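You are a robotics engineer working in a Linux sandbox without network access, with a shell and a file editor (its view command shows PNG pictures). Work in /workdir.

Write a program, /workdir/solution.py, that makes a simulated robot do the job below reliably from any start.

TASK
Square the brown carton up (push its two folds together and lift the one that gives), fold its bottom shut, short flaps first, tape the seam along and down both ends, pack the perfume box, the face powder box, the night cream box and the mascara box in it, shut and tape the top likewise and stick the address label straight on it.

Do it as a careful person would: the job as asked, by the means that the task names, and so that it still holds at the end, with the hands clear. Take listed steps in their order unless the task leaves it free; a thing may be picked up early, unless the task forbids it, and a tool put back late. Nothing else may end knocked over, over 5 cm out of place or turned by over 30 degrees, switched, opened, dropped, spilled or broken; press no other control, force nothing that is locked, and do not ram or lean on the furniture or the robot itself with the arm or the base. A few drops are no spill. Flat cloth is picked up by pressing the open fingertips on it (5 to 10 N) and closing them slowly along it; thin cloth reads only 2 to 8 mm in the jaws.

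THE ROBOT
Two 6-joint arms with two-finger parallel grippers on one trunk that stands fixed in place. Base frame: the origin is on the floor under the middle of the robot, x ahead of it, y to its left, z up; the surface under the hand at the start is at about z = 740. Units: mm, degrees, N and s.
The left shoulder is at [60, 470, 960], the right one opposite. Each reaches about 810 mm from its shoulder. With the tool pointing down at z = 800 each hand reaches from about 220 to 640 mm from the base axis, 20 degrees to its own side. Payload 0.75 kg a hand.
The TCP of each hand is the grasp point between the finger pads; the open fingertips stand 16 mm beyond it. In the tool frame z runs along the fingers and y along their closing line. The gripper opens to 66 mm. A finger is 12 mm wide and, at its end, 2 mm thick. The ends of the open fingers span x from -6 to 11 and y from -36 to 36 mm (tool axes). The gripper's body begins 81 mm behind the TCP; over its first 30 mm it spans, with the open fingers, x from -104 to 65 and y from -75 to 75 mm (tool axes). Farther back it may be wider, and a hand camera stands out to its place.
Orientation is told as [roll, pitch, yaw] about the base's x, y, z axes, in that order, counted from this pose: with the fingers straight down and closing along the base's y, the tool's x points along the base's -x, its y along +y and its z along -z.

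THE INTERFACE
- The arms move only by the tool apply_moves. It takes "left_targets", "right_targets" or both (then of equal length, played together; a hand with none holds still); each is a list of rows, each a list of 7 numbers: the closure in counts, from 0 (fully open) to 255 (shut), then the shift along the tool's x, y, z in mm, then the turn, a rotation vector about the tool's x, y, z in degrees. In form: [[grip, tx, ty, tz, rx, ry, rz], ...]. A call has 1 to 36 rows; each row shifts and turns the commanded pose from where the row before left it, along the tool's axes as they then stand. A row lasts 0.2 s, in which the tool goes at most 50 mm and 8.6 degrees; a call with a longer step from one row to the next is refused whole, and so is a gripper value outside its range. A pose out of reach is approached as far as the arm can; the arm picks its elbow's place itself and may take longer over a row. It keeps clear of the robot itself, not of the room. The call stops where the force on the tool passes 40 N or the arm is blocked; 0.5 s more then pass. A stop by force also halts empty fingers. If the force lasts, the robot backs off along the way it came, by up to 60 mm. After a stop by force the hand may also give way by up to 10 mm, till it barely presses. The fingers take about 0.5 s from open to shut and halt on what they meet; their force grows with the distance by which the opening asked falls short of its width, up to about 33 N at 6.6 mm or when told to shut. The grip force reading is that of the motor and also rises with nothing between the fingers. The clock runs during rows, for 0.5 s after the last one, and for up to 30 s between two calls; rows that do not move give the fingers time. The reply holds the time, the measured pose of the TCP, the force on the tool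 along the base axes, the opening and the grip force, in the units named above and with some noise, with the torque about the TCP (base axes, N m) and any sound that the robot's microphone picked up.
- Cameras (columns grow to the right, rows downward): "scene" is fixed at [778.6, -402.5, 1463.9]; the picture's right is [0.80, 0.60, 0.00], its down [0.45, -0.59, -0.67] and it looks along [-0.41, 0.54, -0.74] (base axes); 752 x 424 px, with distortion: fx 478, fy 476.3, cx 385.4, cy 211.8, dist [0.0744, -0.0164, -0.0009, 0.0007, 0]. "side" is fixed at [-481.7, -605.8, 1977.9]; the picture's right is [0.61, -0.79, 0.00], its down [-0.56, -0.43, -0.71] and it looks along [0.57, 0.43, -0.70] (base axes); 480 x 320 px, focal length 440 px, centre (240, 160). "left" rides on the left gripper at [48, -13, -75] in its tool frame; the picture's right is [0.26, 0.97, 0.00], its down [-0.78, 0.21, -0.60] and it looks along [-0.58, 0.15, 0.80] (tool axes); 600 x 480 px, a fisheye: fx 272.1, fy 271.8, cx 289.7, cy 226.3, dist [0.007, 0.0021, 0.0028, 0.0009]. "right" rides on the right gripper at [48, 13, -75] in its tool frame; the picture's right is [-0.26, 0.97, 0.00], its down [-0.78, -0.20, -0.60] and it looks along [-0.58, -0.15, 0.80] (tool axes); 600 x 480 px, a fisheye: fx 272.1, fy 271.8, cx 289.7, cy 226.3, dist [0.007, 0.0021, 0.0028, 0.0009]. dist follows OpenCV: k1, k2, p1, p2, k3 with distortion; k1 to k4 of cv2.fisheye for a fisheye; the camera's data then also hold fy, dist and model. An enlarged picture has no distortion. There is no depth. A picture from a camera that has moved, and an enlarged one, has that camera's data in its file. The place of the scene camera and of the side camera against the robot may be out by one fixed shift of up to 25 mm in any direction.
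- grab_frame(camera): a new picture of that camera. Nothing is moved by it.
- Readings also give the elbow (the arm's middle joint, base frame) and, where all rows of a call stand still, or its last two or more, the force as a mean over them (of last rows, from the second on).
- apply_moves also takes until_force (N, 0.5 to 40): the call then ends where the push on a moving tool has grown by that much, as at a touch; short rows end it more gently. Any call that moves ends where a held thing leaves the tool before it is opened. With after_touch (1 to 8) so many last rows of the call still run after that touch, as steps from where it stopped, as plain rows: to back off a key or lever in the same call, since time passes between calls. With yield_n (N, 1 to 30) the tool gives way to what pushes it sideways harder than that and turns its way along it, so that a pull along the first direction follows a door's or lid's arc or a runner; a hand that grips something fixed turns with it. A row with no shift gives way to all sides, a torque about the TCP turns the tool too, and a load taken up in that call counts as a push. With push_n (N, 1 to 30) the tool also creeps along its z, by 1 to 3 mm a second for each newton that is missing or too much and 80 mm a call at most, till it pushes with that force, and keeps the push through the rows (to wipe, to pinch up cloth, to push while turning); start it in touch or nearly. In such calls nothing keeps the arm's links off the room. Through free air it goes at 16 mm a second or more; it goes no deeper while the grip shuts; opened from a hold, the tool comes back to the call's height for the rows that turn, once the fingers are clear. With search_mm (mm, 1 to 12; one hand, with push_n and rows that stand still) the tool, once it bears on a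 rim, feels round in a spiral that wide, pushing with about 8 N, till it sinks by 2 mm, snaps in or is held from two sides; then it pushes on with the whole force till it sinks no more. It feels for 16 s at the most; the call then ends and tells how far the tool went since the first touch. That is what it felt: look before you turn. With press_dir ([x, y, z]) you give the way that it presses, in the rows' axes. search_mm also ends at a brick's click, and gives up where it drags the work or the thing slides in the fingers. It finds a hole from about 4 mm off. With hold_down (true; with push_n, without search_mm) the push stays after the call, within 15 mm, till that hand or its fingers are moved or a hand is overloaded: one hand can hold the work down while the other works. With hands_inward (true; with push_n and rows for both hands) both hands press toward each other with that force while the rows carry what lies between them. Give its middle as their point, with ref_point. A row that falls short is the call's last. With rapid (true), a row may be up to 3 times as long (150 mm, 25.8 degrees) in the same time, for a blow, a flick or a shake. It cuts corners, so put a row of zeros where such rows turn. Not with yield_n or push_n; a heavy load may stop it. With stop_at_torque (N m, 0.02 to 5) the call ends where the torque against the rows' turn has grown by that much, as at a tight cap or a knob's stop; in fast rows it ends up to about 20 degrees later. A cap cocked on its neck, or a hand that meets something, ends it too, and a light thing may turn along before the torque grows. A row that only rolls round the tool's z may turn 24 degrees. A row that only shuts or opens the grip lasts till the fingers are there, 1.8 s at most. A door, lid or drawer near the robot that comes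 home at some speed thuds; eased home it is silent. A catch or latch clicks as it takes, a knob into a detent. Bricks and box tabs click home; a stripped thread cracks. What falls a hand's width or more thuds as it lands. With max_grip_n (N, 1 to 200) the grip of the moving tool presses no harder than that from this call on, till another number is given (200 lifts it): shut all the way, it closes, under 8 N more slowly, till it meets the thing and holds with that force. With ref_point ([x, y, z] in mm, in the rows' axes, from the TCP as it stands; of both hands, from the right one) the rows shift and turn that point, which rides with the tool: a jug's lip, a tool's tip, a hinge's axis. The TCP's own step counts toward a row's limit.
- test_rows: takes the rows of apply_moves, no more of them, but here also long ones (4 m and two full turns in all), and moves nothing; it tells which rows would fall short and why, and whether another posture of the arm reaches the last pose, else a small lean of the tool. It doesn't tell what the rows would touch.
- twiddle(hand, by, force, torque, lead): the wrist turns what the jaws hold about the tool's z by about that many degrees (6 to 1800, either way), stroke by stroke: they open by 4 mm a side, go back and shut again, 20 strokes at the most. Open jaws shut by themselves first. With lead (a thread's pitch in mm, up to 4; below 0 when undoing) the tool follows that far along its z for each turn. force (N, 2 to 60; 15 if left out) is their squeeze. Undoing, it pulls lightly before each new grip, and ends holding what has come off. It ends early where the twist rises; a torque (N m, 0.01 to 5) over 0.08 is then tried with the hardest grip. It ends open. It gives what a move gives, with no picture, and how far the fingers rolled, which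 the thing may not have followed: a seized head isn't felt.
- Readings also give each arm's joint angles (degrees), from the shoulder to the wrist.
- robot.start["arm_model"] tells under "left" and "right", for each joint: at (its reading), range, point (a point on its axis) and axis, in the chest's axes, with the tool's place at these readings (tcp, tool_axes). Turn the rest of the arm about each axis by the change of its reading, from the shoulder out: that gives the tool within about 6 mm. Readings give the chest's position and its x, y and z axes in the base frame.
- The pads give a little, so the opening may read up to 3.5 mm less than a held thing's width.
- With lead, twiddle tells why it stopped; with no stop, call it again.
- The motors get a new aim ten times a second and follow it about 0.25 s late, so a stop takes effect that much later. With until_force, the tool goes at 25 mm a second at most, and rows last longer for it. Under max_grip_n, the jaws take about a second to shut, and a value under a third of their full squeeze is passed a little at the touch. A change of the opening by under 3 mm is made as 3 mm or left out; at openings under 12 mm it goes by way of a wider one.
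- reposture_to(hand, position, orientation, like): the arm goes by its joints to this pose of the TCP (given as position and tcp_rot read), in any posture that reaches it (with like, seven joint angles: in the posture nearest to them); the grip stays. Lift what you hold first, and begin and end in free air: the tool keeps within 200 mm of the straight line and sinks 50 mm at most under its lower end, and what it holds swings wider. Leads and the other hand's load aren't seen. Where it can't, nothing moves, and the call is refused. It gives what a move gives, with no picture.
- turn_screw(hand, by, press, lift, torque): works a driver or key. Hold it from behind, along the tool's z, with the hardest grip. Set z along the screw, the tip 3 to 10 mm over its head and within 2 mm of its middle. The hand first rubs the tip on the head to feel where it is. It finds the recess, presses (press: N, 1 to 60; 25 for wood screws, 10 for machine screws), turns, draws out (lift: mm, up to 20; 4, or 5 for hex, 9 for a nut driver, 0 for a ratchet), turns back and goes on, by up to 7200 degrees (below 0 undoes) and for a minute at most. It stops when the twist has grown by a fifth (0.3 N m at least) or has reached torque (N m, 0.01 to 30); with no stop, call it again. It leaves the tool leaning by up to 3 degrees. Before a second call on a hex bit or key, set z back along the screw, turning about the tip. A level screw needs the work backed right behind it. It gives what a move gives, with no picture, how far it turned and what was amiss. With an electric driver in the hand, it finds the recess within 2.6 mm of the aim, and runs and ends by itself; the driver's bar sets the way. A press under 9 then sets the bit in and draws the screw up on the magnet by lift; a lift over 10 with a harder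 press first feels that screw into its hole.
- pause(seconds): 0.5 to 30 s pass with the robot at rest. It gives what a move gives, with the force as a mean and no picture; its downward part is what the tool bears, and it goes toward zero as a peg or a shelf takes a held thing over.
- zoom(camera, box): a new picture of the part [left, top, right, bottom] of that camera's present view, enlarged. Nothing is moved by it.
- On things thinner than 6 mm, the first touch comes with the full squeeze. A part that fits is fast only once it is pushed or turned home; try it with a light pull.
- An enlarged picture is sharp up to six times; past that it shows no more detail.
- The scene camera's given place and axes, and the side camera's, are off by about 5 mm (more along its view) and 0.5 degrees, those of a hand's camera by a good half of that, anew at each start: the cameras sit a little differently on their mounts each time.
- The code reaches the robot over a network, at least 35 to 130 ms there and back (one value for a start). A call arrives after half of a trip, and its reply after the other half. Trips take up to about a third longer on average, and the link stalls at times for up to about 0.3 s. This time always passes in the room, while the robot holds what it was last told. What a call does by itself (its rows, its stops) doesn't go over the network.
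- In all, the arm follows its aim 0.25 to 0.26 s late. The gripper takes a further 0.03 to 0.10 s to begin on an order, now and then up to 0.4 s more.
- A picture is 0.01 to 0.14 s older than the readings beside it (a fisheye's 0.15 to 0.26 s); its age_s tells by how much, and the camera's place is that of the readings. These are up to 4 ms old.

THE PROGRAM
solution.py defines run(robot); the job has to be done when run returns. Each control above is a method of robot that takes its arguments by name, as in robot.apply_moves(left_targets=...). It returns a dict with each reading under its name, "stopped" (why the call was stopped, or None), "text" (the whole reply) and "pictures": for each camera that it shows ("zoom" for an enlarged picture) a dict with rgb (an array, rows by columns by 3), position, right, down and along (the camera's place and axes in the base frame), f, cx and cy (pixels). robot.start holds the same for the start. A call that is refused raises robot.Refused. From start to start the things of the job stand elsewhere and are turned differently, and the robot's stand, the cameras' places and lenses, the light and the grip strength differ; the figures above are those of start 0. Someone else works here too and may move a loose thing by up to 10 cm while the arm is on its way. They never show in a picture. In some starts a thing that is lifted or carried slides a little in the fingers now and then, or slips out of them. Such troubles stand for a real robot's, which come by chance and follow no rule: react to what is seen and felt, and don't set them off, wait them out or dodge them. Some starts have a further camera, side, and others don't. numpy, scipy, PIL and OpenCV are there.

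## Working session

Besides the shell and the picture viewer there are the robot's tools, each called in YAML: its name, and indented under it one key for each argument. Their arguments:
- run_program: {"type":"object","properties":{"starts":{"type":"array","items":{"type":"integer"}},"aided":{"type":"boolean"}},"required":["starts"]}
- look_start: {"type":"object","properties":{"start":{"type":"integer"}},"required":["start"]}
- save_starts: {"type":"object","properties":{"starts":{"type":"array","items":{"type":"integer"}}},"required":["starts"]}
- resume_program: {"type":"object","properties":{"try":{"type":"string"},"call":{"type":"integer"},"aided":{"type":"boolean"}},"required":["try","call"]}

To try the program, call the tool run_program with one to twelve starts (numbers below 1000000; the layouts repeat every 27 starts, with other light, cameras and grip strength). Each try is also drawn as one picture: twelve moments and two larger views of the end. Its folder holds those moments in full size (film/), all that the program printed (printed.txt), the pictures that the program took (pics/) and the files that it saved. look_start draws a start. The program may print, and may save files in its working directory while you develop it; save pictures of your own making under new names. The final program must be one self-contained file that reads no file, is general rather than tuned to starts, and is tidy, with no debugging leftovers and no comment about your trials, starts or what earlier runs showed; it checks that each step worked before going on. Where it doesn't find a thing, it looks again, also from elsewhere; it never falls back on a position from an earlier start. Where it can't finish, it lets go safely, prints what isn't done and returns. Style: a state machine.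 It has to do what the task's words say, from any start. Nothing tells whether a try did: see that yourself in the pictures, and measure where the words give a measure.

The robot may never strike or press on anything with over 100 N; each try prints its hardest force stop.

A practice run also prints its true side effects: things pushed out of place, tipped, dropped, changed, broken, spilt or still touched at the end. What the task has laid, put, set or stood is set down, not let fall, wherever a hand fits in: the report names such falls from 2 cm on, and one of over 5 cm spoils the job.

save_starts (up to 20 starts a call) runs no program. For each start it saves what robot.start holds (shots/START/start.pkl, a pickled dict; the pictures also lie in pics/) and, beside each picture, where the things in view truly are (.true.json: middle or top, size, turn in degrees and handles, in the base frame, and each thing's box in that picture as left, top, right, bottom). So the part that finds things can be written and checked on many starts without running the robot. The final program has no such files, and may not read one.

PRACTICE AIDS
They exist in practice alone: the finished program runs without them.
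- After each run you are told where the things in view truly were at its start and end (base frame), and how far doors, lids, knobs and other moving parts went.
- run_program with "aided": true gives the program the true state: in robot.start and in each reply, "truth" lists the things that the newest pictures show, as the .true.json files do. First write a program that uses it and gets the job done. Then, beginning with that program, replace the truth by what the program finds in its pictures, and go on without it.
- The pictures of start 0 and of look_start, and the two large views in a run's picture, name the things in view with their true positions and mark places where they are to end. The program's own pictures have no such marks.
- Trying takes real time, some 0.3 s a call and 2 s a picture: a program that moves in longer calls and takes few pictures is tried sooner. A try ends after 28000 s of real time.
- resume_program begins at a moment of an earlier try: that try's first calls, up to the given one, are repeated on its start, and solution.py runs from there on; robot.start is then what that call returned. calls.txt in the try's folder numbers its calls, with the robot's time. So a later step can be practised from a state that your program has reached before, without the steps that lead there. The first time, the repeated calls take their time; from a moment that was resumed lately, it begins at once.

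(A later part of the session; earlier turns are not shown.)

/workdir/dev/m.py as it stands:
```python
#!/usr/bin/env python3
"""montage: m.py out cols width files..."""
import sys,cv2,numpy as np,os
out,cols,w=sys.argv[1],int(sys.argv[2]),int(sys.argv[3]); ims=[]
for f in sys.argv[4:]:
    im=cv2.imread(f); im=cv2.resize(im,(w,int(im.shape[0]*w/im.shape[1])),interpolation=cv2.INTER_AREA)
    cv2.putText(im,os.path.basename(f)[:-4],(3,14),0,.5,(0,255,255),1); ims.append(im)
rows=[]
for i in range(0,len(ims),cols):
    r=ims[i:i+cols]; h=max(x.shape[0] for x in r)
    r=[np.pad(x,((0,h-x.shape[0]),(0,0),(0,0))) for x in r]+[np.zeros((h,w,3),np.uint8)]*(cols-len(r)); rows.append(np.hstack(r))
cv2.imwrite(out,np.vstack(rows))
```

```bash
cd /workdir; cat dev/core.py
```

```text
import numpy as np
import cv2
from scipy.optimize import least_squares
from scipy.spatial.distance import cdist
from scipy.spatial.transform import Rotation

TABLE = 740.0
EX, EY, EZ = np.eye(3)
TOOL_DOWN = np.diag([-1.0, 1.0, -1.0])
STRETCHED = 12.0    # rows stall where the wrist is bent less than this


class Trouble(Exception):
    """A step did not work."""


# ---------------------------------------------------------------- geometry

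def vec(*a):
    return np.array(a if len(a) > 1 else a[0], float)


def unit(v):
    v = vec(v)
    return v / np.linalg.norm(v)


def cross(a, b):
    return np.array([a[1] * b[2] - a[2] * b[1], a[2] * b[0] - a[0] * b[2], a[0] * b[1] - a[1] * b[0]])


def rot(v):
    """Rotation matrix of a rotation vector in degrees."""
    return cv2.Rodrigues(np.radians(vec(v)))[0]


def rotvec(R):
    return Rotation.from_matrix(R).as_rotvec(degrees=True)


def tool_axes(z, x=None, y=None):
    """Tool orientation from the fingers' direction and a rough x or y axis."""
    z = unit(z)
    if x is None:
        x = cross(vec(y), z)
    x = unit(vec(x) - z * (vec(x) @ z))
    return np.stack([x, cross(z, x), z], 1)


def sind(a):
    return np.sin(np.radians(a))


def cosd(a):
    return np.cos(np.radians(a))


def wrap(a, period=360.0):
    return (a + period / 2) % period - period / 2


class Pose:
    """A place and an orientation."""

    def __init__(self, p=(0, 0, 0), R=None):
        self.p = vec(p)
        self.R = np.eye(3) if R is None else R

    def __matmul__(self, o):
        if isinstance(o, Pose):
            return Pose(self.p + self.R @ o.p, self.R @ o.R)
        return vec(o) @ self.R.T + self.p

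    def inv(self):
        return Pose(-self.R.T @ self.p, self.R.T)

    def shifted(self, d):
        return Pose(self.p + vec(d), self.R)

    def back(self, d):
        return Pose(self.p - d * self.R[:, 2], self.R)

    def turned(self, v, about):
        Q = rot(v)
        return Pose(vec(about) + Q @ (self.p - vec(about)), Q @ self.R)

    def toward(self, o, t):
        return Pose(self.p + t * (o.p - self.p), rot(t * rotvec(o.R @ self.R.T)) @ self.R)

    def gap(self, o):
        return np.linalg.norm(o.p - self.p), np.linalg.norm(rotvec(o.R @ self.R.T))


# ---------------------------------------------------------------- arms

class Arm:
    """One arm: kinematics, its joints' give and friction, and where it was last told to be."""

    JOINTS = [0, 1, 3, 4, 5, 6]
    GIVE = vec(0.68, 0.22, 0.2, 0.9, 0.45, 4.8)          # degrees per N m
    FRICTION = vec(0.1, 0.7, 0.39, 0.14, 0.17, 0.17)     # degrees of lag

    def __init__(self, name, start):
        m, chest = start["arm_model"][name], vec(start["chest position"])
        self.name, self.side = name, 1 if name == "left" else -1
        self.at = vec(m["at"])[self.JOINTS]
        self.limits = vec(m["range"])[self.JOINTS]
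        self.points = vec(m["point"])[self.JOINTS] + chest
        self.axes = np.array([unit(m["axis"][i]) for i in self.JOINTS])
        u, _, vt = np.linalg.svd(vec(m["tool_axes"]).T)
        self.home = Pose(vec(m["tcp"]) + chest, u @ vt)
        self.offset = np.zeros(6)
        self.load = (0.0, np.zeros(3))
        self.grip = 0
        self.lag = np.zeros(6)
        self.trim = np.zeros(6)
        self.read(start)
        self.guess_aim()
        self.q_goal = self.q + self.offset

    def chain(self, q):
        R, t, points, axes = np.eye(3), np.zeros(3), np.empty((6, 3)), np.empty((6, 3))
        turn = self.axes * np.radians(q - self.at)[:, None]
        for i in range(6):
            points[i], axes[i] = R @ self.points[i] + t, R @ self.axes[i]
            R = R @ cv2.Rodrigues(turn[i])[0]
            t = points[i] - R @ self.points[i]
        return Pose(R @ self.home.p + t, R @ self.home.R), points, axes

    def fk(self, q):
        return self.chain(q)[0]

    def ik(self, goal, q, rounds=40):
        """Joint angles for a pose, from a first guess, and by how much they miss it."""
        q = vec(q)
        for _ in range(rounds):
            pose, points, axes = self.chain(q)
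            e = np.concatenate([goal.p - pose.p, 200 * np.radians(rotvec(goal.R @ pose.R.T))])
            if e @ e < 0.002:
                break
            J = np.vstack([np.cross(axes, pose.p - points).T, 200 * axes.T])
            d = np.degrees(J.T @ np.linalg.solve(J @ J.T + 30 * np.eye(6), e))
            q = np.clip(q + d * min(1, 20 / np.abs(d).max()), *self.limits.T)
        return q, np.linalg.norm(e)

    def postures(self, goal):
        """The joint angles that reach a pose with the elbow up: one set for each way of the wrist."""
        shoulder, elbow, wrist = self.points[[1, 2, 4]]
        a, b = np.linalg.norm(elbow - shoulder), np.linalg.norm(wrist - elbow)
        w = goal.back(np.linalg.norm(self.home.p - wrist)).p - shoulder
        d = np.linalg.norm(w)
        if not 80 < d < a + b - 1:
            return []
        rise = np.degrees(np.arcsin(w[2] / d))
        upper = rise + np.degrees(np.arccos((a * a + d * d - b * b) / (2 * a * d)))
        fore = rise - np.degrees(np.arccos((b * b + d * d - a * a) / (2 * b * d)))
        heading = np.degrees(np.arctan2(w[1], w[0]))
        M = (rot(heading * EZ) @ rot(-fore * EY)).T @ goal.R @ rot(-90 * EY)
        roll, pitch, twist = np.degrees([np.arctan2(M[1, 0], -M[2, 0]), np.arccos(np.clip(M[0, 0], -1, 1)),
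                                         np.arctan2(M[0, 1], M[0, 2])])
        out = []
        for sign, half in ((1, 0), (-1, 180)):
            q = vec(-self.side * heading, 78.7 - upper, 11.3 + upper - fore,
                    wrap(half - self.side * roll), sign * pitch, wrap(half - self.side * twist))
            if np.all(q > self.limits[:, 0]) and np.all(q < self.limits[:, 1]):
                out.append(q)
        return out

    def follow(self, poses, q):
        """The joint angles along a path, beginning near q; None if the arm cannot follow it."""
        out = []
        for pose in poses:
            q_new, miss = self.ik(pose, q, 12)
            if miss > 1 or (out and np.abs(q_new - q).max() > 25):
                return None
            q = q_new
            out.append(q)
        return np.array(out)

    def entries(self, poses):
        """The ways in which the arm can follow a path, the one with the least swing first."""
        ways = [self.follow(poses, q) for q in self.postures(poses[0])]
        ways = [w for w in ways if w is not None and np.abs(w[:, 4]).min() > STRETCHED + 2
                and np.all(w > self.limits[:, 0] + 3) and np.all(w < self.limits[:, 1] - 3)]
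        return sorted(ways, key=lambda w: np.abs(w[0] - self.q_goal).sum() + np.abs(np.diff(w, axis=0)).sum())

    def read(self, reply):
        n = self.name
        turn = Rotation.from_euler("xyz", reply[n + "_tcp_rot"], degrees=True).as_matrix()
        self.reading = Pose(reply[n + "_position"], turn @ TOOL_DOWN)
        self.q = self.ik(self.reading, vec(reply[n + "_joint angles"])[self.JOINTS], 3)[0]
        self.width = reply[n + "_width"]
        self.force = vec(reply.get(n + "_mean force", reply[n + "_contact_force"]))
        self.moment = vec(reply[n + "_moment"])

    @property
    def pose(self):
        """Where the tool truly is."""
        return self.fk(self.q + self.offset)

    def sag(self, q, push=None):
        """How far the joints give under the arm's weight, its load and a push of the tool."""
        pose, P, axes = self.chain(q)
        weights = [(0.4 * P[1] + 0.6 * P[2], 0.48, 2), (0.4 * P[2] + 0.6 * P[3], 0.2, 3),
                   (0.4 * P[3] + 0.6 * P[4], 0.25, 4), (P[5], 0.07, 5), (pose.back(110).p, 0.42, 6),
                   (pose @ self.load[1], self.load[0], 6)]
        forces = [(at, -9.81 * kg * EZ, n) for at, kg, n in weights]
        if push is not None:
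            forces.append((pose @ push[1], -vec(push[0]), 6))
        torque = np.zeros(6)
        for at, f, n in forces:
            torque[:n] += np.sum(axes[:n] * np.cross(at - P[:n], f), 1) / 1000
        return self.GIVE * torque

    def rows(self, poses, grips, pushes):
        """Rows that take the true tool through these poses; notes the new aim."""
        q, rows = self.q_goal, []
        for goal, grip, push in zip(poses, grips, pushes):
            q_new, miss = self.ik(goal, q) if isinstance(goal, Pose) else (goal, 0)
            if miss > 6:
                raise Trouble("the %s arm does not reach %s" % (self.name, goal.p.round()))
            self.lag = np.clip(self.lag + (q_new - q) / 0.12, -1, 1)
            q = q_new
            self.q_aim = q - self.offset - self.sag(q, push) + self.FRICTION * self.lag + self.trim
            aim = self.fk(self.q_aim)
            step = self.aim.inv() @ aim
            shift, turn = step.p, rotvec(step.R)
            scale = min(1, 49.5 / max(np.linalg.norm(shift), 1e-6), 8.5 / max(np.linalg.norm(turn), 1e-6))
            self.aim = self.aim @ Pose(shift * scale, rot(turn * scale))
            self.grip = self.grip if grip is None else grip
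            rows.append([int(self.grip)] + (np.r_[shift, turn] * scale).tolist())
        self.q_goal = q
        return rows

    def learn(self, gain=0.7):
        """After a move through free air, take what is left of the miss into the trim."""
        miss = self.q_goal - self.offset - self.q
        if np.abs(miss).max() < 2.5:
            self.trim = np.clip(self.trim + gain * miss, -1.5, 1.5)

    def guess_aim(self):
        """After a stop, work out the aim from the force that the motors report."""
        pose, P, axes = self.chain(self.q)
        torque = np.sum(axes * (np.cross(pose.p - P, self.force) / 1000 + self.moment), 1)
        self.q_aim = self.q - self.sag(self.q) - self.GIVE * torque
        self.aim = self.fk(self.q_aim)
        self.q_goal, self.lag = self.q + self.offset, np.zeros(6)

    @property
    def goal(self):
        """Where the tool was last sent."""
        return self.fk(self.q_goal)


def sample(start, ways, step, turn=6.0):
    """Poses along straight legs through the ways, at most so far apart."""
    out = []
    for way in ways:
        mm, deg = start.gap(way)
        n = max(1, int(np.ceil(max(mm / step, deg / turn))))
        out += [start.toward(way, (i + 1) / n) for i in range(n)]
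        start = way
    return out


class Rig:
    """Both arms, moved in true coordinates."""

    def __init__(self, robot):
        self.robot = robot
        self.left, self.right = Arm("left", robot.start), Arm("right", robot.start)
        self.arms = (self.left, self.right)
        self.reply = robot.start

    def note(self, reply):
        self.reply = reply
        for arm in self.arms:
            arm.read(reply)
        return reply

    def play(self, tracks, grips=None, pushes=None, free=False, **options):
        """Play lists of poses, one pose a row, on one or both arms. Returns why it stopped, or None."""
        n = max(len(t) for t in tracks.values())

        def padded(items):
            items = items if isinstance(items, list) else [items]
            return items + items[-1:] * (n - len(items))

        rows = {arm: arm.rows(padded(track), padded((grips or {}).get(arm)), padded((pushes or {}).get(arm)))
                for arm, track in tracks.items()}
        for i in range(0, n, 36):
            targets = {arm.name + "_targets": r[i:i + 36] for arm, r in rows.items()}
            stopped = self.note(self.robot.apply_moves(**targets, **options))["stopped"]
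            if stopped:
                self.note(self.robot.pause(seconds=0.6))
                for arm in tracks:
                    arm.guess_aim()
                return stopped
        if free:
            for arm in tracks:
                arm.learn()
        return None

    def move(self, arm, *ways, step=30.0, turn=6.0, grip=None, push=None, **options):
        return self.play({arm: sample(arm.goal, ways, step, turn)}, {arm: grip}, {arm: push}, **options)

    def move_both(self, left, right, step=30.0, turn=6.0, **options):
        return self.play({self.left: sample(self.left.goal, left, step, turn),
                          self.right: sample(self.right.goal, right, step, turn)}, **options)

    def swing(self, arm, q, grip=None):
        """Go to these joint angles, all joints turning evenly. Returns why it did not get there, or None."""
        line = np.linspace(arm.q_goal, q, 41)
        stretched = np.flatnonzero(np.abs(line[:, 4]) < STRETCHED)
        if not len(stretched):
            return self.glide(arm, q, grip)
        first, last = line[np.clip(stretched[[0, -1]] + (-1, 1), 0, 40)]
        why = self.glide(arm, first, grip)
        for stop in np.linspace(first, last, int(np.abs(last - first).max() / 60) + 2)[1:]:
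            why = why or self.reposture(arm, stop)
        return why or self.glide(arm, q, grip)

    def glide(self, arm, q, grip):
        n = int(np.abs(q - arm.q_goal).sum() / 3) + 2
        track, last = [], arm.q_goal
        for t in np.linspace(0, 1, n)[1:]:
            here = arm.q_goal + t * (q - arm.q_goal)
            mm, deg = arm.fk(last).gap(arm.fk(here))
            if mm > 25 or deg > 4.5 or np.abs(here - last).max() > 5 or t == 1:
                track.append(here)
                last = here
        return self.play({arm: track}, {arm: grip}, free=True) or self.strayed(arm)

    def reposture(self, arm, q):
        """Take the wrist through its stretched position, where rows would stall."""
        arm.rows([q], [None], [None])
        arm.aim = arm.fk(arm.q_aim)
        turn = Rotation.from_matrix(arm.aim.R @ TOOL_DOWN).as_euler("xyz", degrees=True)
        try:
            self.note(self.robot.reposture_to(hand=arm.name, position=arm.aim.p.tolist(), orientation=turn.tolist(),
                                              like=np.insert(arm.q_aim, 2, 0).tolist()))
        except self.robot.Refused as e:
            print("refused", q, e)  # DEV
            arm.guess_aim()
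            return "refused"
        return self.strayed(arm)

    def strayed(self, arm):
        mm, deg = arm.pose.gap(arm.goal)
        if mm > 20 or deg > 12 or np.abs(arm.q + arm.offset - arm.q_goal).max() > 20:
            arm.guess_aim()
            return "strayed"
        return None

    def set_grip(self, arm, grip, **options):
        arm.grip = grip
        self.note(self.robot.apply_moves(**{arm.name + "_targets": [[int(grip), 0, 0, 0, 0, 0, 0]]}, **options))
```

```bash
cd /workdir; cat dev/p_1cam.py dev/p_2room.py dev/dbg.py dev/mk.sh dev/zs.sh
```

```text
# ---------------------------------------------------------------- cameras

class View:
    """A picture with its lens and the place it was taken from."""

    def __init__(self, picture):
        self.rgb = picture["rgb"]
        u, _, vt = np.linalg.svd(vec([picture[k] for k in ("right", "down", "along")]).T)
        self.pose = Pose(picture["position"], u @ vt)
        self.f = vec(picture["f"], picture.get("fy", picture["f"]))
        self.centre = vec(picture["cx"], picture["cy"])
        self.fisheye = picture.get("model") == "fisheye"
        self.dist = vec(list(picture.get("dist", ())) + [0] * 5)[:5]

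    def bend(self, t):
        k, s = self.dist, t * t
        return 1 + s * (k[0] + s * (k[1] + s * (k[2] + s * k[3])))

    def warp(self, a, b):
        k1, k2, p1, p2, k3 = self.dist
        s = np.minimum(a * a + b * b, 2.0)
        return 1 + s * (k1 + s * (k2 + s * k3)), 2 * p1 * a * b + p2 * (s + 2 * a * a), p1 * (s + 2 * b * b) + 2 * p2 * a * b

    def project(self, points, pose=None):
        x, y, z = np.moveaxis((pose or self.pose).inv() @ points, -1, 0)
        if self.fisheye:
            r = np.hypot(x, y) + 1e-9
            t = np.arctan2(r, z)
            scale = t * self.bend(t) / r
            a, b = x * scale, y * scale
        else:
            a, b = x / np.maximum(z, 1e-3), y / np.maximum(z, 1e-3)
            gain, da, db = self.warp(a, b)
            a, b = a * gain + da, b * gain + db
        return np.stack([a, b], -1) * self.f + self.centre

    def rays(self, pixels):
        a0, b0 = np.moveaxis((vec(pixels) - self.centre) / self.f, -1, 0)
        if self.fisheye:
            t = r = np.hypot(a0, b0) + 1e-9
            for _ in range(5):
                t = r / self.bend(t)
            d = np.stack([a0 * np.sin(t) / r, b0 * np.sin(t) / r, np.cos(t)], -1)
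        else:
            a, b = a0, b0
            for _ in range(6):
                gain, da, db = self.warp(a, b)
                a, b = (a0 - da) / gain, (b0 - db) / gain
            d = np.stack([a, b, np.ones_like(a)], -1)
        return (d / np.linalg.norm(d, axis=-1, keepdims=True)) @ self.pose.R.T

    def on_level(self, pixels, z):
        d = self.rays(pixels)
        return self.pose.p + d * ((z - self.pose.p[2]) / d[..., 2:])

    def pick(self, image, pixels):
        """The image's values at these pixels."""
        p = np.asarray(pixels, np.float32)
        grid = p.reshape(-1, p.shape[-2] if p.ndim > 1 else 1, 2)
        return cv2.remap(image, grid, None, cv2.INTER_LINEAR).reshape(p.shape[:-1] + image.shape[2:])


# ---------------------------------------------------------------- keeping clear

def shell(x0, x1, y0, y1, z0, z1, pitch=22.0):
    """Points all over the faces of a block, as balls of no size."""
    axes = [np.linspace(a, b, int(np.ceil((b - a) / pitch)) + 1) for a, b in ((x0, x1), (y0, y1), (z0, z1))]
    grid = np.stack(np.meshgrid(*axes, indexing="ij"), -1).reshape(-1, 3)
    grid = grid[((grid == grid.min(0)) | (grid == grid.max(0))).any(1)]
    return np.c_[grid, np.zeros(len(grid))]


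PALM = np.vstack([shell(-24, 28, -75, 75, -111, -77), shell(20, 68, -28, 28, -98, -72),
                  shell(-104, -44, -22, 22, -152, -105), shell(-44, -20, -22, 22, -105, -85),
                  [[0, 0, -135, 32], [0, 0, -165, 32], [0, 0, -200, 38]]])


def fingers(width):
    """Balls along the edges of both fingers at this opening."""
    balls = []
    for t in np.linspace(0, 1, 5):
        for x in (-1 - 24 * t, 10 + 20 * t):
            for y in (width / 2, width / 2 + 2 + 26 * t):
                balls += [[x, y, 16 - 76 * t, 0], [x, -y, 16 - 76 * t, 0]]
    return vec(balls)


class Block:
    """A box in the room: its middle pose and its size."""

    def __init__(self, pose, size):
        self.pose, self.size = pose, vec(size)

    @classmethod
    def standing(cls, xy, yaw, size):
        return cls(Pose((xy[0], xy[1], TABLE + size[2] / 2), rot(yaw * EZ)), size)

    def distance(self, points):
        d = np.abs((points - self.pose.p) @ self.pose.R) - self.size / 2
        return np.linalg.norm(np.maximum(d, 0), axis=-1) + np.minimum(d.max(-1), 0)


class Room:
    """What the arms have to keep clear of, and ways round it."""

    def __init__(self, rig):
        self.rig = rig
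        self.blocks = {"table": Block(Pose((700, 0, TABLE - 50)), (1000, 3000, 100)),
                       "deck": Block(Pose((-122, 0, 738)), (600, 3000, 200))}
        self.carried = {arm: np.zeros((0, 4)) for arm in rig.arms}
        self.random = np.random.default_rng(0)

    def body(self, arm, q, width=None):
        """The arm, its hand and what it carries, as balls (x, y, z, radius)."""
        pose, joints, _ = arm.chain(q)
        width = (66 if arm.grip < 200 else arm.width) if width is None else width
        hand = np.vstack([PALM, fingers(width), self.carried[arm]])
        t = np.linspace(0, 1, 8)[:, None]
        links = np.vstack([joints[1] + (joints[2] - joints[1]) * t[4:], joints[2] + (joints[4] - joints[2]) * t])
        return np.vstack([np.c_[pose @ hand[:, :3], hand[:, 3]], np.c_[links, np.full(len(links), 36.0)]])

    def gaps(self, arm, q, width=None, other=None, but=()):
        """The distance from the arm at these joint angles to each thing, and to the balls of the other arm."""
        balls = self.body(arm, q, width)
        gaps = {name: (block.distance(balls[:, :3]) - balls[:, 3]).min()
                for name, block in self.blocks.items() if name not in but}
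        if other is not None:
            gaps["other arm"] = (cdist(balls[:, :3], other[:, :3]) - balls[:, 3:] - other[:, 3]).min() - 8
        return gaps

    def partner(self, arm):
        other = self.rig.right if arm is self.rig.left else self.rig.left
        return self.body(other, other.q_goal)

    def clearance(self, arm, qs, width=None, other=None, but=()):
        return min(min(self.gaps(arm, q, width, other, but).values()) for q in qs)

    def route(self, arm, goal, width=None, margin=30.0):
        """Joint angles to pass on a free way to the goal."""
        other, start = self.partner(arm), arm.q_goal
        ends = [self.gaps(arm, q, width, other) for q in (start, goal)]

        def free(q):
            away = [np.abs(q - end).max() for end in (start, goal)]
            gaps = self.gaps(arm, q, width, other)
            if abs(q[4]) < STRETCHED + 2 and gaps["other arm"] < 110 and away[0] > 15:
                return False
            return all(gap >= min(margin, *(e[name] - 4 + 0.4 * a for e, a in zip(ends, away))) for name, gap in gaps.items())

        def joined(a, b):
            n = int(np.abs((b - a) * (1, 1, 1, 0.5, 0.5, 0.3)).sum() / 2.5) + 2
            return all(free(a + t * (b - a)) for t in self.random.permutation(np.linspace(0, 1, n)))

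        if joined(start, goal):
            return [goal]
        trees = [[start]], [[goal]]
        for attempt in range(600):
            spread = vec(20, 25, 25, 30, 30, 30) * min(1.5, 0.3 + attempt / 60)
            q = start + self.random.random() * (goal - start) + spread * self.random.normal(size=6)
            q = np.clip(q, arm.limits[:, 0] + 8, arm.limits[:, 1] - 8)
            tcp = arm.fk(q).p
            if not (150 < tcp[0] < 680 and tcp[2] < 1300 and abs(q[0]) < 85 and free(q)):
                continue
            links = []
            for tree in trees:
                near = sorted(tree, key=lambda way: np.abs(way[-1] - q).sum())[:3]
                links.append(next((way for way in near if joined(way[-1], q)), None))
            if links[0] and links[1]:
                return links[0][1:] + [q] + links[1][::-1]
            for tree, way in zip(trees, links):
                if way:
                    tree.append(way + [q])
        raise Trouble("no free way for the %s arm" % arm.name)

    def travel(self, arm, q, grip=None):
        """Take the arm to these joint angles without touching anything."""
        for _ in range(3):
            why = None
            for stop in self.route(arm, q, None if grip is None else 66):
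                why = why or self.rig.swing(arm, stop, grip)
            if not why:
                return
            print("travel", arm.name, why, arm.q, stop)  # DEV
        raise Trouble("the %s arm did not get to its place: %s" % (arm.name, why))

    def choose(self, arm, paths, width=None, but=(), other=None, enough=15.0):
        """Of several paths, the best that the arm can follow: (path, joint angles along it, clearance)."""
        best = None
        for rank, path in enumerate(paths):
            if not all(arm.postures(pose) for pose in path[::3] + path[-1:]):
                continue
            for qs in arm.entries(path):
                gap = self.clearance(arm, qs, width, other, but)
                score = min(gap, enough) - 0.3 * rank - 0.004 * np.abs(qs[0] - arm.q_goal).sum()
                if best is None or score > best[0]:
                    best = score, path, qs, gap
            if best and best[0] > enough - 0.3 * rank - 0.5:
                break
        if best is None:
            raise Trouble("the %s arm does not reach %s" % (arm.name, paths[0][-1].p.round()))
        return best[1:]

# ---- dev only
import pickle, time, os
np.set_printoptions(precision=1,suppress=True,linewidth=200)
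Pose.__repr__=lambda s:'%s z%s y%s'%(s.p.round(1),(s.R[:,2]*100).round(),(s.R[:,1]*100).round())
OFF={1:([0.82,-0.13,-0.14,-1.1,-0.61,5.31],[-0.81,0.28,-0.55,1.49,1.48,-5.46])}
def mkrig(robot,s=1):
    if 'arm_model' not in robot.start: robot.start['arm_model']=pickle.load(open('/workdir/shots/%d/start.pkl'%s,'rb'))['arm_model']
    g=Rig(robot); g.left.offset,g.right.offset=map(vec,OFF[s])
    g.note(robot.pause(seconds=.8))
    for a in g.arms: a.guess_aim(); a.grip=0 if a.width>62 else 255
    import glob; best=None; STATES.clear()
    for f in sorted(glob.glob('/workdir/runs/*/states.pkl'))[-12:]:
        for t,st in pickle.load(open(f,'rb')):
            d=sum(np.abs(x['q']-a.q).sum() for x,a in zip(st,g.arms))+abs(t-g.reply['time_s'])*.05
            if best is None or d<best[0]: best=d,st
    if best and best[0]<2.5:
        for x,a in zip(best[1],g.arms): a.__dict__.update({k:v for k,v in x.items() if k!='q'}); a.aim=a.fk(a.q_aim)
        print('restored',round(best[0],2))
    return g
def show(g,tag='',arms=None):
    print(tag,'t',g.reply['time_s'],g.reply['stopped'] or '',[l for l in g.reply['text'].split('\n') if 'sound' in l or 'heard' in l] or '')
    for a in arms or g.arms: print('   ',a.name[0],a.pose,'e',a.pose.p-a.goal.p,'F',a.force,'w',a.width)
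def truth(g,cam='scene',box=None,show=True):
    r=g.robot.zoom(camera=cam,box=box) if box else g.robot.grab_frame(camera=cam)
    T={t['name'].replace('brown carton','c'):t for t in r.get('truth',[])}
    if show: print('    T',' | '.join('%s %s'%(n[2:].replace(' flap','').replace('bottom','B').replace('top','T'),t['now']) for n,t in T.items() if 'now' in t),*[(T[k].get('centre',T[k].get('top')),T[k]['yaw'],T[k].get('tilt')) for k in('c','c inside') if k in T])
    return T
def campose(a): return a.pose@Pose((48,-13*a.side,-75),np.array([[.26*a.side,.97,0],[-.78,.21*a.side,-.6],[-.58,.15*a.side,.8]]).T)
def peek(g,a,P,half=60,show=True):
    c=campose(a).inv()@vec(P); r=np.hypot(c[0],c[1]); t=np.arctan2(r,c[2])*272/r; u,v=290+c[0]*t,226+c[1]*t
    u,v=np.clip(u,half,600-half),np.clip(v,half,480-half)
    return truth(g,a.name,[int(u-half),int(v-half),int(u+half),int(v+half)],show)
STATES=[]
def end(): pickle.dump(STATES,open('states.pkl','wb')); print('-'*1500)
CP={'left wall':(101.7,0,0),'right wall':(-101.7,0,0),'back wall':(0,71.7,0)}
CV={'left bottom flap':(100,0,-42),'right bottom flap':(-100,0,-42),'left top flap':(100,0,42),'right top flap':(-100,0,42),
    'front bottom flap':(0,-70,-46),'back bottom flap':(0,70,-46),'front top flap':(0,-70,46),'back top flap':(0,70,46)}
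def cpose(T):
    A=[];B=[]
    for k,p in CP.items():
        if 'c '+k in T: A.append(p);B.append(T['c '+k]['centre'])
    for k,p in CV.items():
        if 'c '+k in T: A.append(p);B.append(T['c '+k]['pivot'])
    if 'c' in T: A.append((0,-71.7,0));B.append(T['c']['centre'])
    A=vec(A);B=vec(B); R=Rotation.align_vectors(B-B.mean(0),A-A.mean(0))[0].as_matrix()
    return Pose(B.mean(0)-R@A.mean(0),R)
def flaps(T): return ' '.join('%s=%s'%(''.join(w[0] for w in n.split()[1:3]),t['now']) for n,t in sorted(T.items()) if 'now' in t)
def go(g,a,P,grip=None):
    qs=a.postures(P)
    if not qs: raise Trouble('no posture %s'%P)
    q=min(qs,key=lambda q:np.abs(q-a.q_goal).sum()); g.swing(a,q,grip); return q
def snap(g,a,box=None):
    r=g.robot.zoom(camera=a.name,box=box) if box else g.robot.grab_frame(camera=a.name)
    v=View(r['pictures']['zoom' if box else a.name]); v.pose=a.pose@(a.reading.inv()@v.pose); return v
def ortho(v,F,u0,u1,v0,v1,S=4,name=None,step=10):
    u,w=np.meshgrid(np.arange(u0*S,u1*S)/S,np.arange(v1*S,v0*S,-1)/S)
    im=v.pick(v.rgb,v.project(F@np.stack([u,w,0*u],-1))).copy()
    for a in range(u0,u1,step): cv2.line(im,((a-u0)*S,0),((a-u0)*S,9999 if a%(2*step)==0 else 8),(0,255,255),1); cv2.putText(im,str(a),((a-u0)*S,18),0,.35,(255,255,255))
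    for a in range(v0,v1,step): cv2.line(im,(0,(v1-a)*S),(9999 if a%(2*step)==0 else 8,(v1-a)*S),(0,255,255),1); cv2.putText(im,str(a),(8,(v1-a)*S),0,.35,(255,255,255))
    if name: cv2.imwrite(name,im[...,::-1])
    return im
HOLD=Pose((234.2,-32.8,0)).inv()@Pose((49,0,-7.5),tool_axes((sind(20),0,-cosd(20)),x=(-1,0,0)))
def gunp(p,a,m=EY,n=EZ):
    gx=-(cosd(a)*m+sind(a)*n); gy=-sind(a)*m+cosd(a)*n; return Pose(p,np.stack([gx,gy,cross(gx,gy)],1))
def lookp(a,eye,target,xhint):
    d=unit(vec(target)-vec(eye)); Rm=tool_axes(d,x=xhint)@rot((0,10,0)); return Pose(eye,Rm)@Pose((-48,13*a.side,75))
def zoomat(g,a,P,half=60):
    c=campose(a).inv()@vec(P); r=np.hypot(c[0],c[1]); t=np.arctan2(r,c[2])*272/r; u,v=290+c[0]*t,226+c[1]*t
    u,v=np.clip(u,half,600-half),np.clip(v,half,480-half)
    return snap(g,a,[int(u-half),int(v-half),int(u+half),int(v+half)])
def szoom(g,P,half=50,cam='scene'):
    if not hasattr(g,'sv'): g.sv={k:View(v) for k,v in pickle.load(open('/workdir/shots/1/start.pkl','rb'))['pictures'].items()}
    u,v=g.sv[cam].project(vec(P)); return truth(g,cam,[int(u-half*1.3),int(v-half),int(u+half*1.3),int(v+half)],0)
def TT(g,cams=('scene','side')):
    """truth from several cameras merged"""
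    T={}
    for c in cams:
        try: T.update(truth(g,c,[100,0,600,400] if c=='scene' else [60,20,420,300] if c=='side' else None,0))
        except g.robot.Refused: pass
    return T
def walls(T):
    return {k[2:]:(t['centre'],t.get('now')) for k,t in T.items() if k=='c' or k.endswith('wall')}
def enter(g,a,ways,grip=None):
    path=[ways[0]]+sample(ways[0],ways[1:],20,5); e=a.entries(path)
    if not e: raise Trouble('no entry %s %s'%(a.name,[a.postures(w) for w in (ways[0],ways[-1])]))
    g.swing(a,e[0][0],grip); return e[0][0]
TIP=vec(4.5,0,16)
def station(T):
    """upright frame of the standing carton: x along the seam (away from the robot), origin on the table"""
    c=cpose(T); x=c.R[:,0]*np.sign(c.R[0,0]+c.R[1,0]); return Pose((c.p[0],c.p[1],TABLE),rot(np.degrees(np.arctan2(x[1],x[0]))*EZ))
def dense(ways,step=20): return [ways[0]]+sample(ways[0],ways[1:],step,5)
def reach(room,a,ways,grip=None,but=('carton',)):
    path,qs,gap=room.choose(a,[dense(ways)],but=but); room.travel(a,qs[0],grip); return gap
def heading(S): return np.degrees(np.arctan2(S.R[1,0],S.R[0,0]))
def gunballs():
    """the gun as balls in the roller-centred frame"""
    b=[(0,0,z,13) for z in(-17,0,17)]+[(-11,24,z,8) for z in(-22,0,22)]+[(x-232,35,0,18) for x in range(-50,70,25)]
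    b+=[(-112+40*cosd(a),60+40*sind(a),z,16) for a in range(0,360,36) for z in(-14,14)]+[(x,y,z,12) for x,y in((-25,10),(-50,20),(-150,30)) for z in(-18,18)]
    return vec(b)
def carry_gun(room,a):
    b=gunballs(); room.carried[a]=np.c_[HOLD.inv()@b[:,:3],b[:,3]]; a.load=(0.33,HOLD.inv()@vec(-102,45,0))
def take_gun(g,room,H=vec(331,392,769)):
    L=g.left; G=Pose(H+(48,0,-7),tool_axes((sind(20),0,-cosd(20)),x=(-1,0,0)))
    reach(room,L,[G.back(100),G],0); g.move(L,G.back(50),free=True)
    g.move(L,G,step=10); g.set_grip(L,255); hold=Pose(H).inv()@G; N=H+(240,-33,-29)
    def gun(s,r=None,d=(0,0,0)): return Pose(H).turned(EX*(45*s if r is None else r),N).turned(EY*45*s,N).shifted(d)
    L.load=(0.15,hold.inv()@vec(130,10,0))
    g.play({L:[gun(s,d=(-20*s,0,0))@hold for s in np.linspace(0,1,16)[1:]]}); carry_gun(room,L)
    g.play({L:[gun(1,45+45*s,d=(-20,0,80*s))@hold for s in np.linspace(0,1,12)[1:]]})
def says(g): return [l for l in g.reply['text'].split('\n') if not l.startswith(('left','right','chest','time','stops so'))]
ROLLER=HOLD.inv().p
def gunhold(g,T,tag=''):
    """true hold (TCP in the roller-centred frame) from truth; turn about the closing axis and shift only"""
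    L=g.left; t=T['red tape gun']; P=L.pose.inv()@vec([t['handles'][0],t['centre']]); M=vec([(-234.2,32.8,0),(-140.8,50,0)])
    def H(x): return (HOLD.inv().turned(x[0]*EY,(0,0,0))).shifted((x[1],x[2],x[3]))
    x=least_squares(lambda x:(H(x)@M-P).ravel(),np.zeros(4)); print(tag,'slip',x.x,'res',x.fun)
    return H(x.x).inv()
def trueroller(T,S):
    t=T.get('red tape gun')
    if not t or not t.get('handles'): return None
    h,c=S.inv()@vec([t['handles'][0],t['centre']]); d=c-h; a=np.degrees(np.arctan2(-d[2],-d[0])); 
    for sg in (1,):
        G=gunp((0,0,0),0,EX); e=G.R@vec(93.4,17.2,0); a0=np.degrees(np.arctan2(-e[2],-e[0])); al=a-a0
        G=gunp((0,0,0),al,EX); r=c-G@vec(-140.8,50,0); r[1]=c[1]+d[1]*1.45
    return np.r_[r,wrap(al)]
GRIP=Pose((42,0,-7),tool_axes((0,0,-1),x=(-1,0,0)))
def take_gun2(g,room,H):
    global HOLD
    L=g.left; G=H@GRIP; HOLD=Pose((234.2,-32.8,0)).inv()@GRIP
    reach(room,L,[G.back(100),G],0); g.move(L,G.back(50),free=True)
    g.move(L,G,step=10); g.set_grip(L,255); N=H@vec(120,80.5,-26)
    g.play({L:[G.turned(-H.R[:,0]*a,N) for a in np.linspace(0,55,14)[1:]]}); carry_gun(room,L)
    up=G.turned(-H.R[:,0]*90,N); up=up.turned(up.R[:,2]*-50*1,up.p)
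    if (up@HOLD.inv().p)[2]>up.p[2]: up=up.turned(up.R[:,2]*100,up.p)
    g.move(L,Pose(G.p+(0,0,260),up.R),step=15,turn=4)
HEARD=[]
_note=Rig.note
def note(self,reply):
    HEARD.extend(l for l in reply['text'].split('\n') if not l.startswith(('left','right','chest','time','stops so'))); _note(self,reply)
    STATES.append((reply['time_s'],[{k:getattr(a,k) for k in ('q','q_aim','q_goal','trim','lag','load','grip')} for a in self.arms])); return reply
Rig.note=note
def heard():
    h=HEARD[:]; HEARD.clear(); return [x.replace('heard: ','') for x in h]
def gunpath(H):
    G=H@GRIP; N=H@vec(120,80.5,-26); up=G.turned(-H.R[:,0]*90,N); up=up.turned(up.R[:,2]*-50*1,up.p)
    if (up@HOLD.inv().p)[2]>up.p[2]: up=up.turned(up.R[:,2]*100,up.p)
    return [G.turned(-H.R[:,0]*a,N) for a in np.linspace(0,55,14)],Pose(G.p+(0,0,260),up.R)
def world(g,room,T):
    for n,t in T.items():
        if n.endswith('box') or n=='label feeder': room.blocks[n]=Block.standing(t['centre'],t['yaw'],t['size'])
    room.blocks['feeder']=Block.standing((565,-240),0,(145,120,77))
#!/bin/bash
# mk.sh < experiment : builds solution.py from the parts plus stdin
cd /workdir; cat dev/core.py $(ls dev/p_*.py 2>/dev/null) dev/dbg.py - > solution.py; python3 -m py_compile solution.py
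#!/bin/bash
# zs.sh [cols width]: print the newest run and make a montage of its close zooms and hand pictures
cd /workdir; d=$(ls -dt runs/*/ | head -1); echo $d; grep -v '^-----' $d/printed.txt | cut -c1-${W:-200}
python3 - <<P
import json,glob,os
fs=[f[:-4]+'png' for f in sorted(glob.glob('$d/pics/*.json')) if 'true' not in f and '/000_' not in f and (json.load(open(f))['f']>900 or 'zoom' not in f)]
if fs: os.system('dev/m.py v/a.png ${1:-3} ${2:-520} '+' '.join(fs[-12:]))
P
tail -1 $d/calls.txt
```

```bash
cd /workdir; awk '/^def run/{p=1} p' runs/067_start1/solution.py; cat runs/067_start1/printed.txt | grep -v '^-----' | cut -c1-220; ls runs/067_start1 runs/067_start1/film
```

```text
def run(robot):
  try:
    global HOLD
    g=mkrig(robot); L,R=g.arms; room=Room(g); HOLD=Pose((234.2,-32.8,0)).inv()@GRIP; carry_gun(room,L)
    L.aim=L.reading; L.guess_aim(); T=TT(g); S=station(T); world(g,room,T)
    q=L.q_goal.copy(); q[2]-=8; g.glide(L,q,None); q[4]+=35; g.glide(L,q,None); q[1]=30; q[2]=70; print(g.glide(L,q,None),L.q)
    roll,up=gunpath(Pose((331,392,769)))
    g.move(L,up,step=20,turn=4,free=True); print(L.q); g.move(L,roll[-1].shifted((0,0,5)),step=15,turn=4); print(TT(g).get('red tape gun'))
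    L.load=(0.1,L.load[1]); g.play({L:roll[::-1]}); print(TT(g).get('red tape gun')); g.set_grip(L,0); L.load=(0,np.zeros(3)); room.carried[L]=np.zeros((0,4))
    g.move(L,roll[0].back(120)); print(TT(g).get('red tape gun'),heard())
    room.blocks['carton']=Block.standing(S.p,heading(S),(208,148,168))
    S1=Pose((410,60,TABLE),rot(22*EZ))
    def hand(a,C,th,flip,z,off=0,p=38):
        y=rot(th*EY)@EX*flip; d=vec(0,-a.side*cosd(p),-sind(p)); d=d-(d@y)*y
        return C@Pose((0,a.side*(74+off),z),tool_axes(d,y=y))@Pose(-TIP)
    def keys(sg): return [(S,0,106),(S,0,135)]+[(S.toward(S1,t),sg*180*t,170) for t in np.linspace(0,1,37)]+[(S1,sg*180,90),(S1,sg*180,60)]
    best=None
    for sg in (1,-1):
        try: c={a:room.choose(a,[dense([hand(a,S,0,f,106,40)]+[hand(a,C,th,f,z) for C,th,z in keys(sg)]+[hand(a,S1,sg*180,f,60,40)]) for f in (1,-1)],66,but=('carton',)) for a in g.arms}
        except Trouble as e: print(sg,e); continue
        print(sg,[(round(c[a][2]),c[a][1][0],c[a][1][-1]) for a in g.arms]); sc=min(c[a][2] for a in g.arms)
        if best is None or sc>best[0]: best=sc,sg,c
    _,sg,c=best; fl={a:np.sign(c[a][0][0].R[:,1]@S.R[:,0]) for a in g.arms}
    for a in g.arms: room.travel(a,c[a][1][0],0)
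    g.move_both(*[[hand(a,S,0,fl[a],106,10)] for a in g.arms],step=12,free=True)
    def play(ks,N):
        g.play({a:[hand(a,C,th,fl[a],z) for C,th,z in ks] for a in g.arms},pushes={a:[(-a.side*n*C.R[:,1],TIP) for (C,th,z),n in zip(ks,np.broadcast_to(N,len(ks)))] for a in g.arms})
        T=TT(g); C=cpose(T); print(ks[-1][1:],C.p,C.R[:,2],[(S.inv()@a.pose@TIP,a.force) for a in g.arms],heard())
    play([(S,0,106)]*6,np.linspace(0,9,6)); play([(S,0,z) for z in np.linspace(106,170,9)],9)
    K=keys(sg)[2:-2]; play(K[:19],9); play(K[19:],9); play([(S1,sg*180,z) for z in np.linspace(170,56,16)],9); play([(S1,sg*180,56)]*6,np.linspace(9,-1,6))
    g.move_both(*[[hand(a,S1,sg*180,fl[a],60,40)] for a in g.arms],step=12); T=TT(g); print(flaps(T),station(T),heading(station(T)),heard())
  finally: end()
stopped in row 4 (left hand): the force on the tool passed its limit at 40 N (the readings are from after the stop); the commanded pose is now the measured one [ 15.4  67.5  50.7  98.8  90.9 127.8]
[-21.5  15.4 123.6  74.  105.   -6.8]
{'name': 'red tape gun', 'centre': [435.0, 439.0, 803.0], 'size': [307.0, 125.0, 58.0], 'yaw': -13.0, 'tilt': 51, 'foot_top_z': [736.0, 870.0], 'handles': [[342.0, 450.0, 816.0]]}
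{'name': 'red tape gun', 'centre': [435.0, 407.0, 773.0], 'size': [307.0, 125.0, 58.0], 'yaw': 0.0, 'tilt': 6, 'foot_top_z': [728.0, 818.0], 'handles': [[342.0, 390.0, 763.0]]}
{'name': 'red tape gun', 'centre': [434.0, 406.0, 769.0], 'size': [307.0, 125.0, 58.0], 'yaw': 0.0, 'tilt': 0, 'foot_top_z': [740.0, 798.0], 'handles': [[340.0, 389.0, 769.0]]} ['stopped in row 4 (left hand): the force o
1 [(30, array([  39.8,   14.6,  135.5,  -51.9,  -28.4, -150.2]), array([ 31.4,  22.8, 134.6, -53.6, -35.7,  23.1])), (12, array([  27.7,   40.7,   84.5, -120.1,  -65.1, -116.4]), array([  30.6,   52.5,   69.4, -120.6,  -
-1 the left arm does not reach [362. 180. 806.]
(0, 106) [318.4  -6.3 856.3] [ 0.  0. -1.] [(array([  0.2,  74.3, 105.4]), array([-6.1, 12. ,  0.8])), (array([  3.5, -78.4, 106.1]), array([  1.8, -10.7,   1.1]))] []
(0, np.float64(170.0)) [318.2  -6.  865.6] [ 0.  0. -1.] [(array([ -2.2,  73.9, 170.3]), array([-2.4,  7.7, -3. ])), (array([  1.4, -77.1, 166.9]), array([ 3.7, -7.6, -3.9]))] []
(np.float64(90.0), 170) [294.4 -23.  857.2] [ 0.  0. -1.] [(array([ 13.3,  82.4, 173.3]), array([ 3.6, -1.4, -3.7])), (array([ 17.9, -53.8, 171.6]), array([11.7,  1.1, -2. ]))] []
(np.float64(180.0), 170) [281.8  -3.7 891.8] [ 0.1 -0.8 -0.6] [(array([ 31. ,  93.3, 174.9]), array([-2.4,  1.8,  1.2])), (array([ 35.4, -36.2, 176.3]), array([-2.5, -4.8,  1.3]))] []
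(180, np.float64(56.0)) [287.9  -6.7 876.4] [-0.  -0.8 -0.6] [(array([32.8, 91.9, 63.8]), array([-1.8,  1.6,  1.6])), (array([ 44.6, -43.1,  75.3]), array([ 0.6, -8.3, 12.9]))] []
(180, 56) [287.4  -8.  876.8] [ 0.  -0.7 -0.7] [(array([40.8, 95.8, 60.1]), array([ 0.4, -0.1,  1. ])), (array([ 45.2, -51.9,  64. ]), array([ 1.3, -1. ,  3.4]))] []
bb=90.2 bt=1.3 bw=90.7 fb=90.2 ft=1.2 lb=89.9 lt=1.1 lw=89.3 rb=89.9 [294.8  64.6 740. ] z[  0.   0. 100.] y[ -9. 100.   0.] 5.4167233911926305 []
runs/067_start1:
calls.txt
film
film.png
pics
printed.txt
solution.py
states.pkl

runs/067_start1/film:
00_458s.png
01_458s.png
02_482s.png
03_482s.png
04_482s.png
05_508s.png
06_508s.png
07_538s.png
08_538s.png
09_538s.png
10_541s.png
11_541s.png
```

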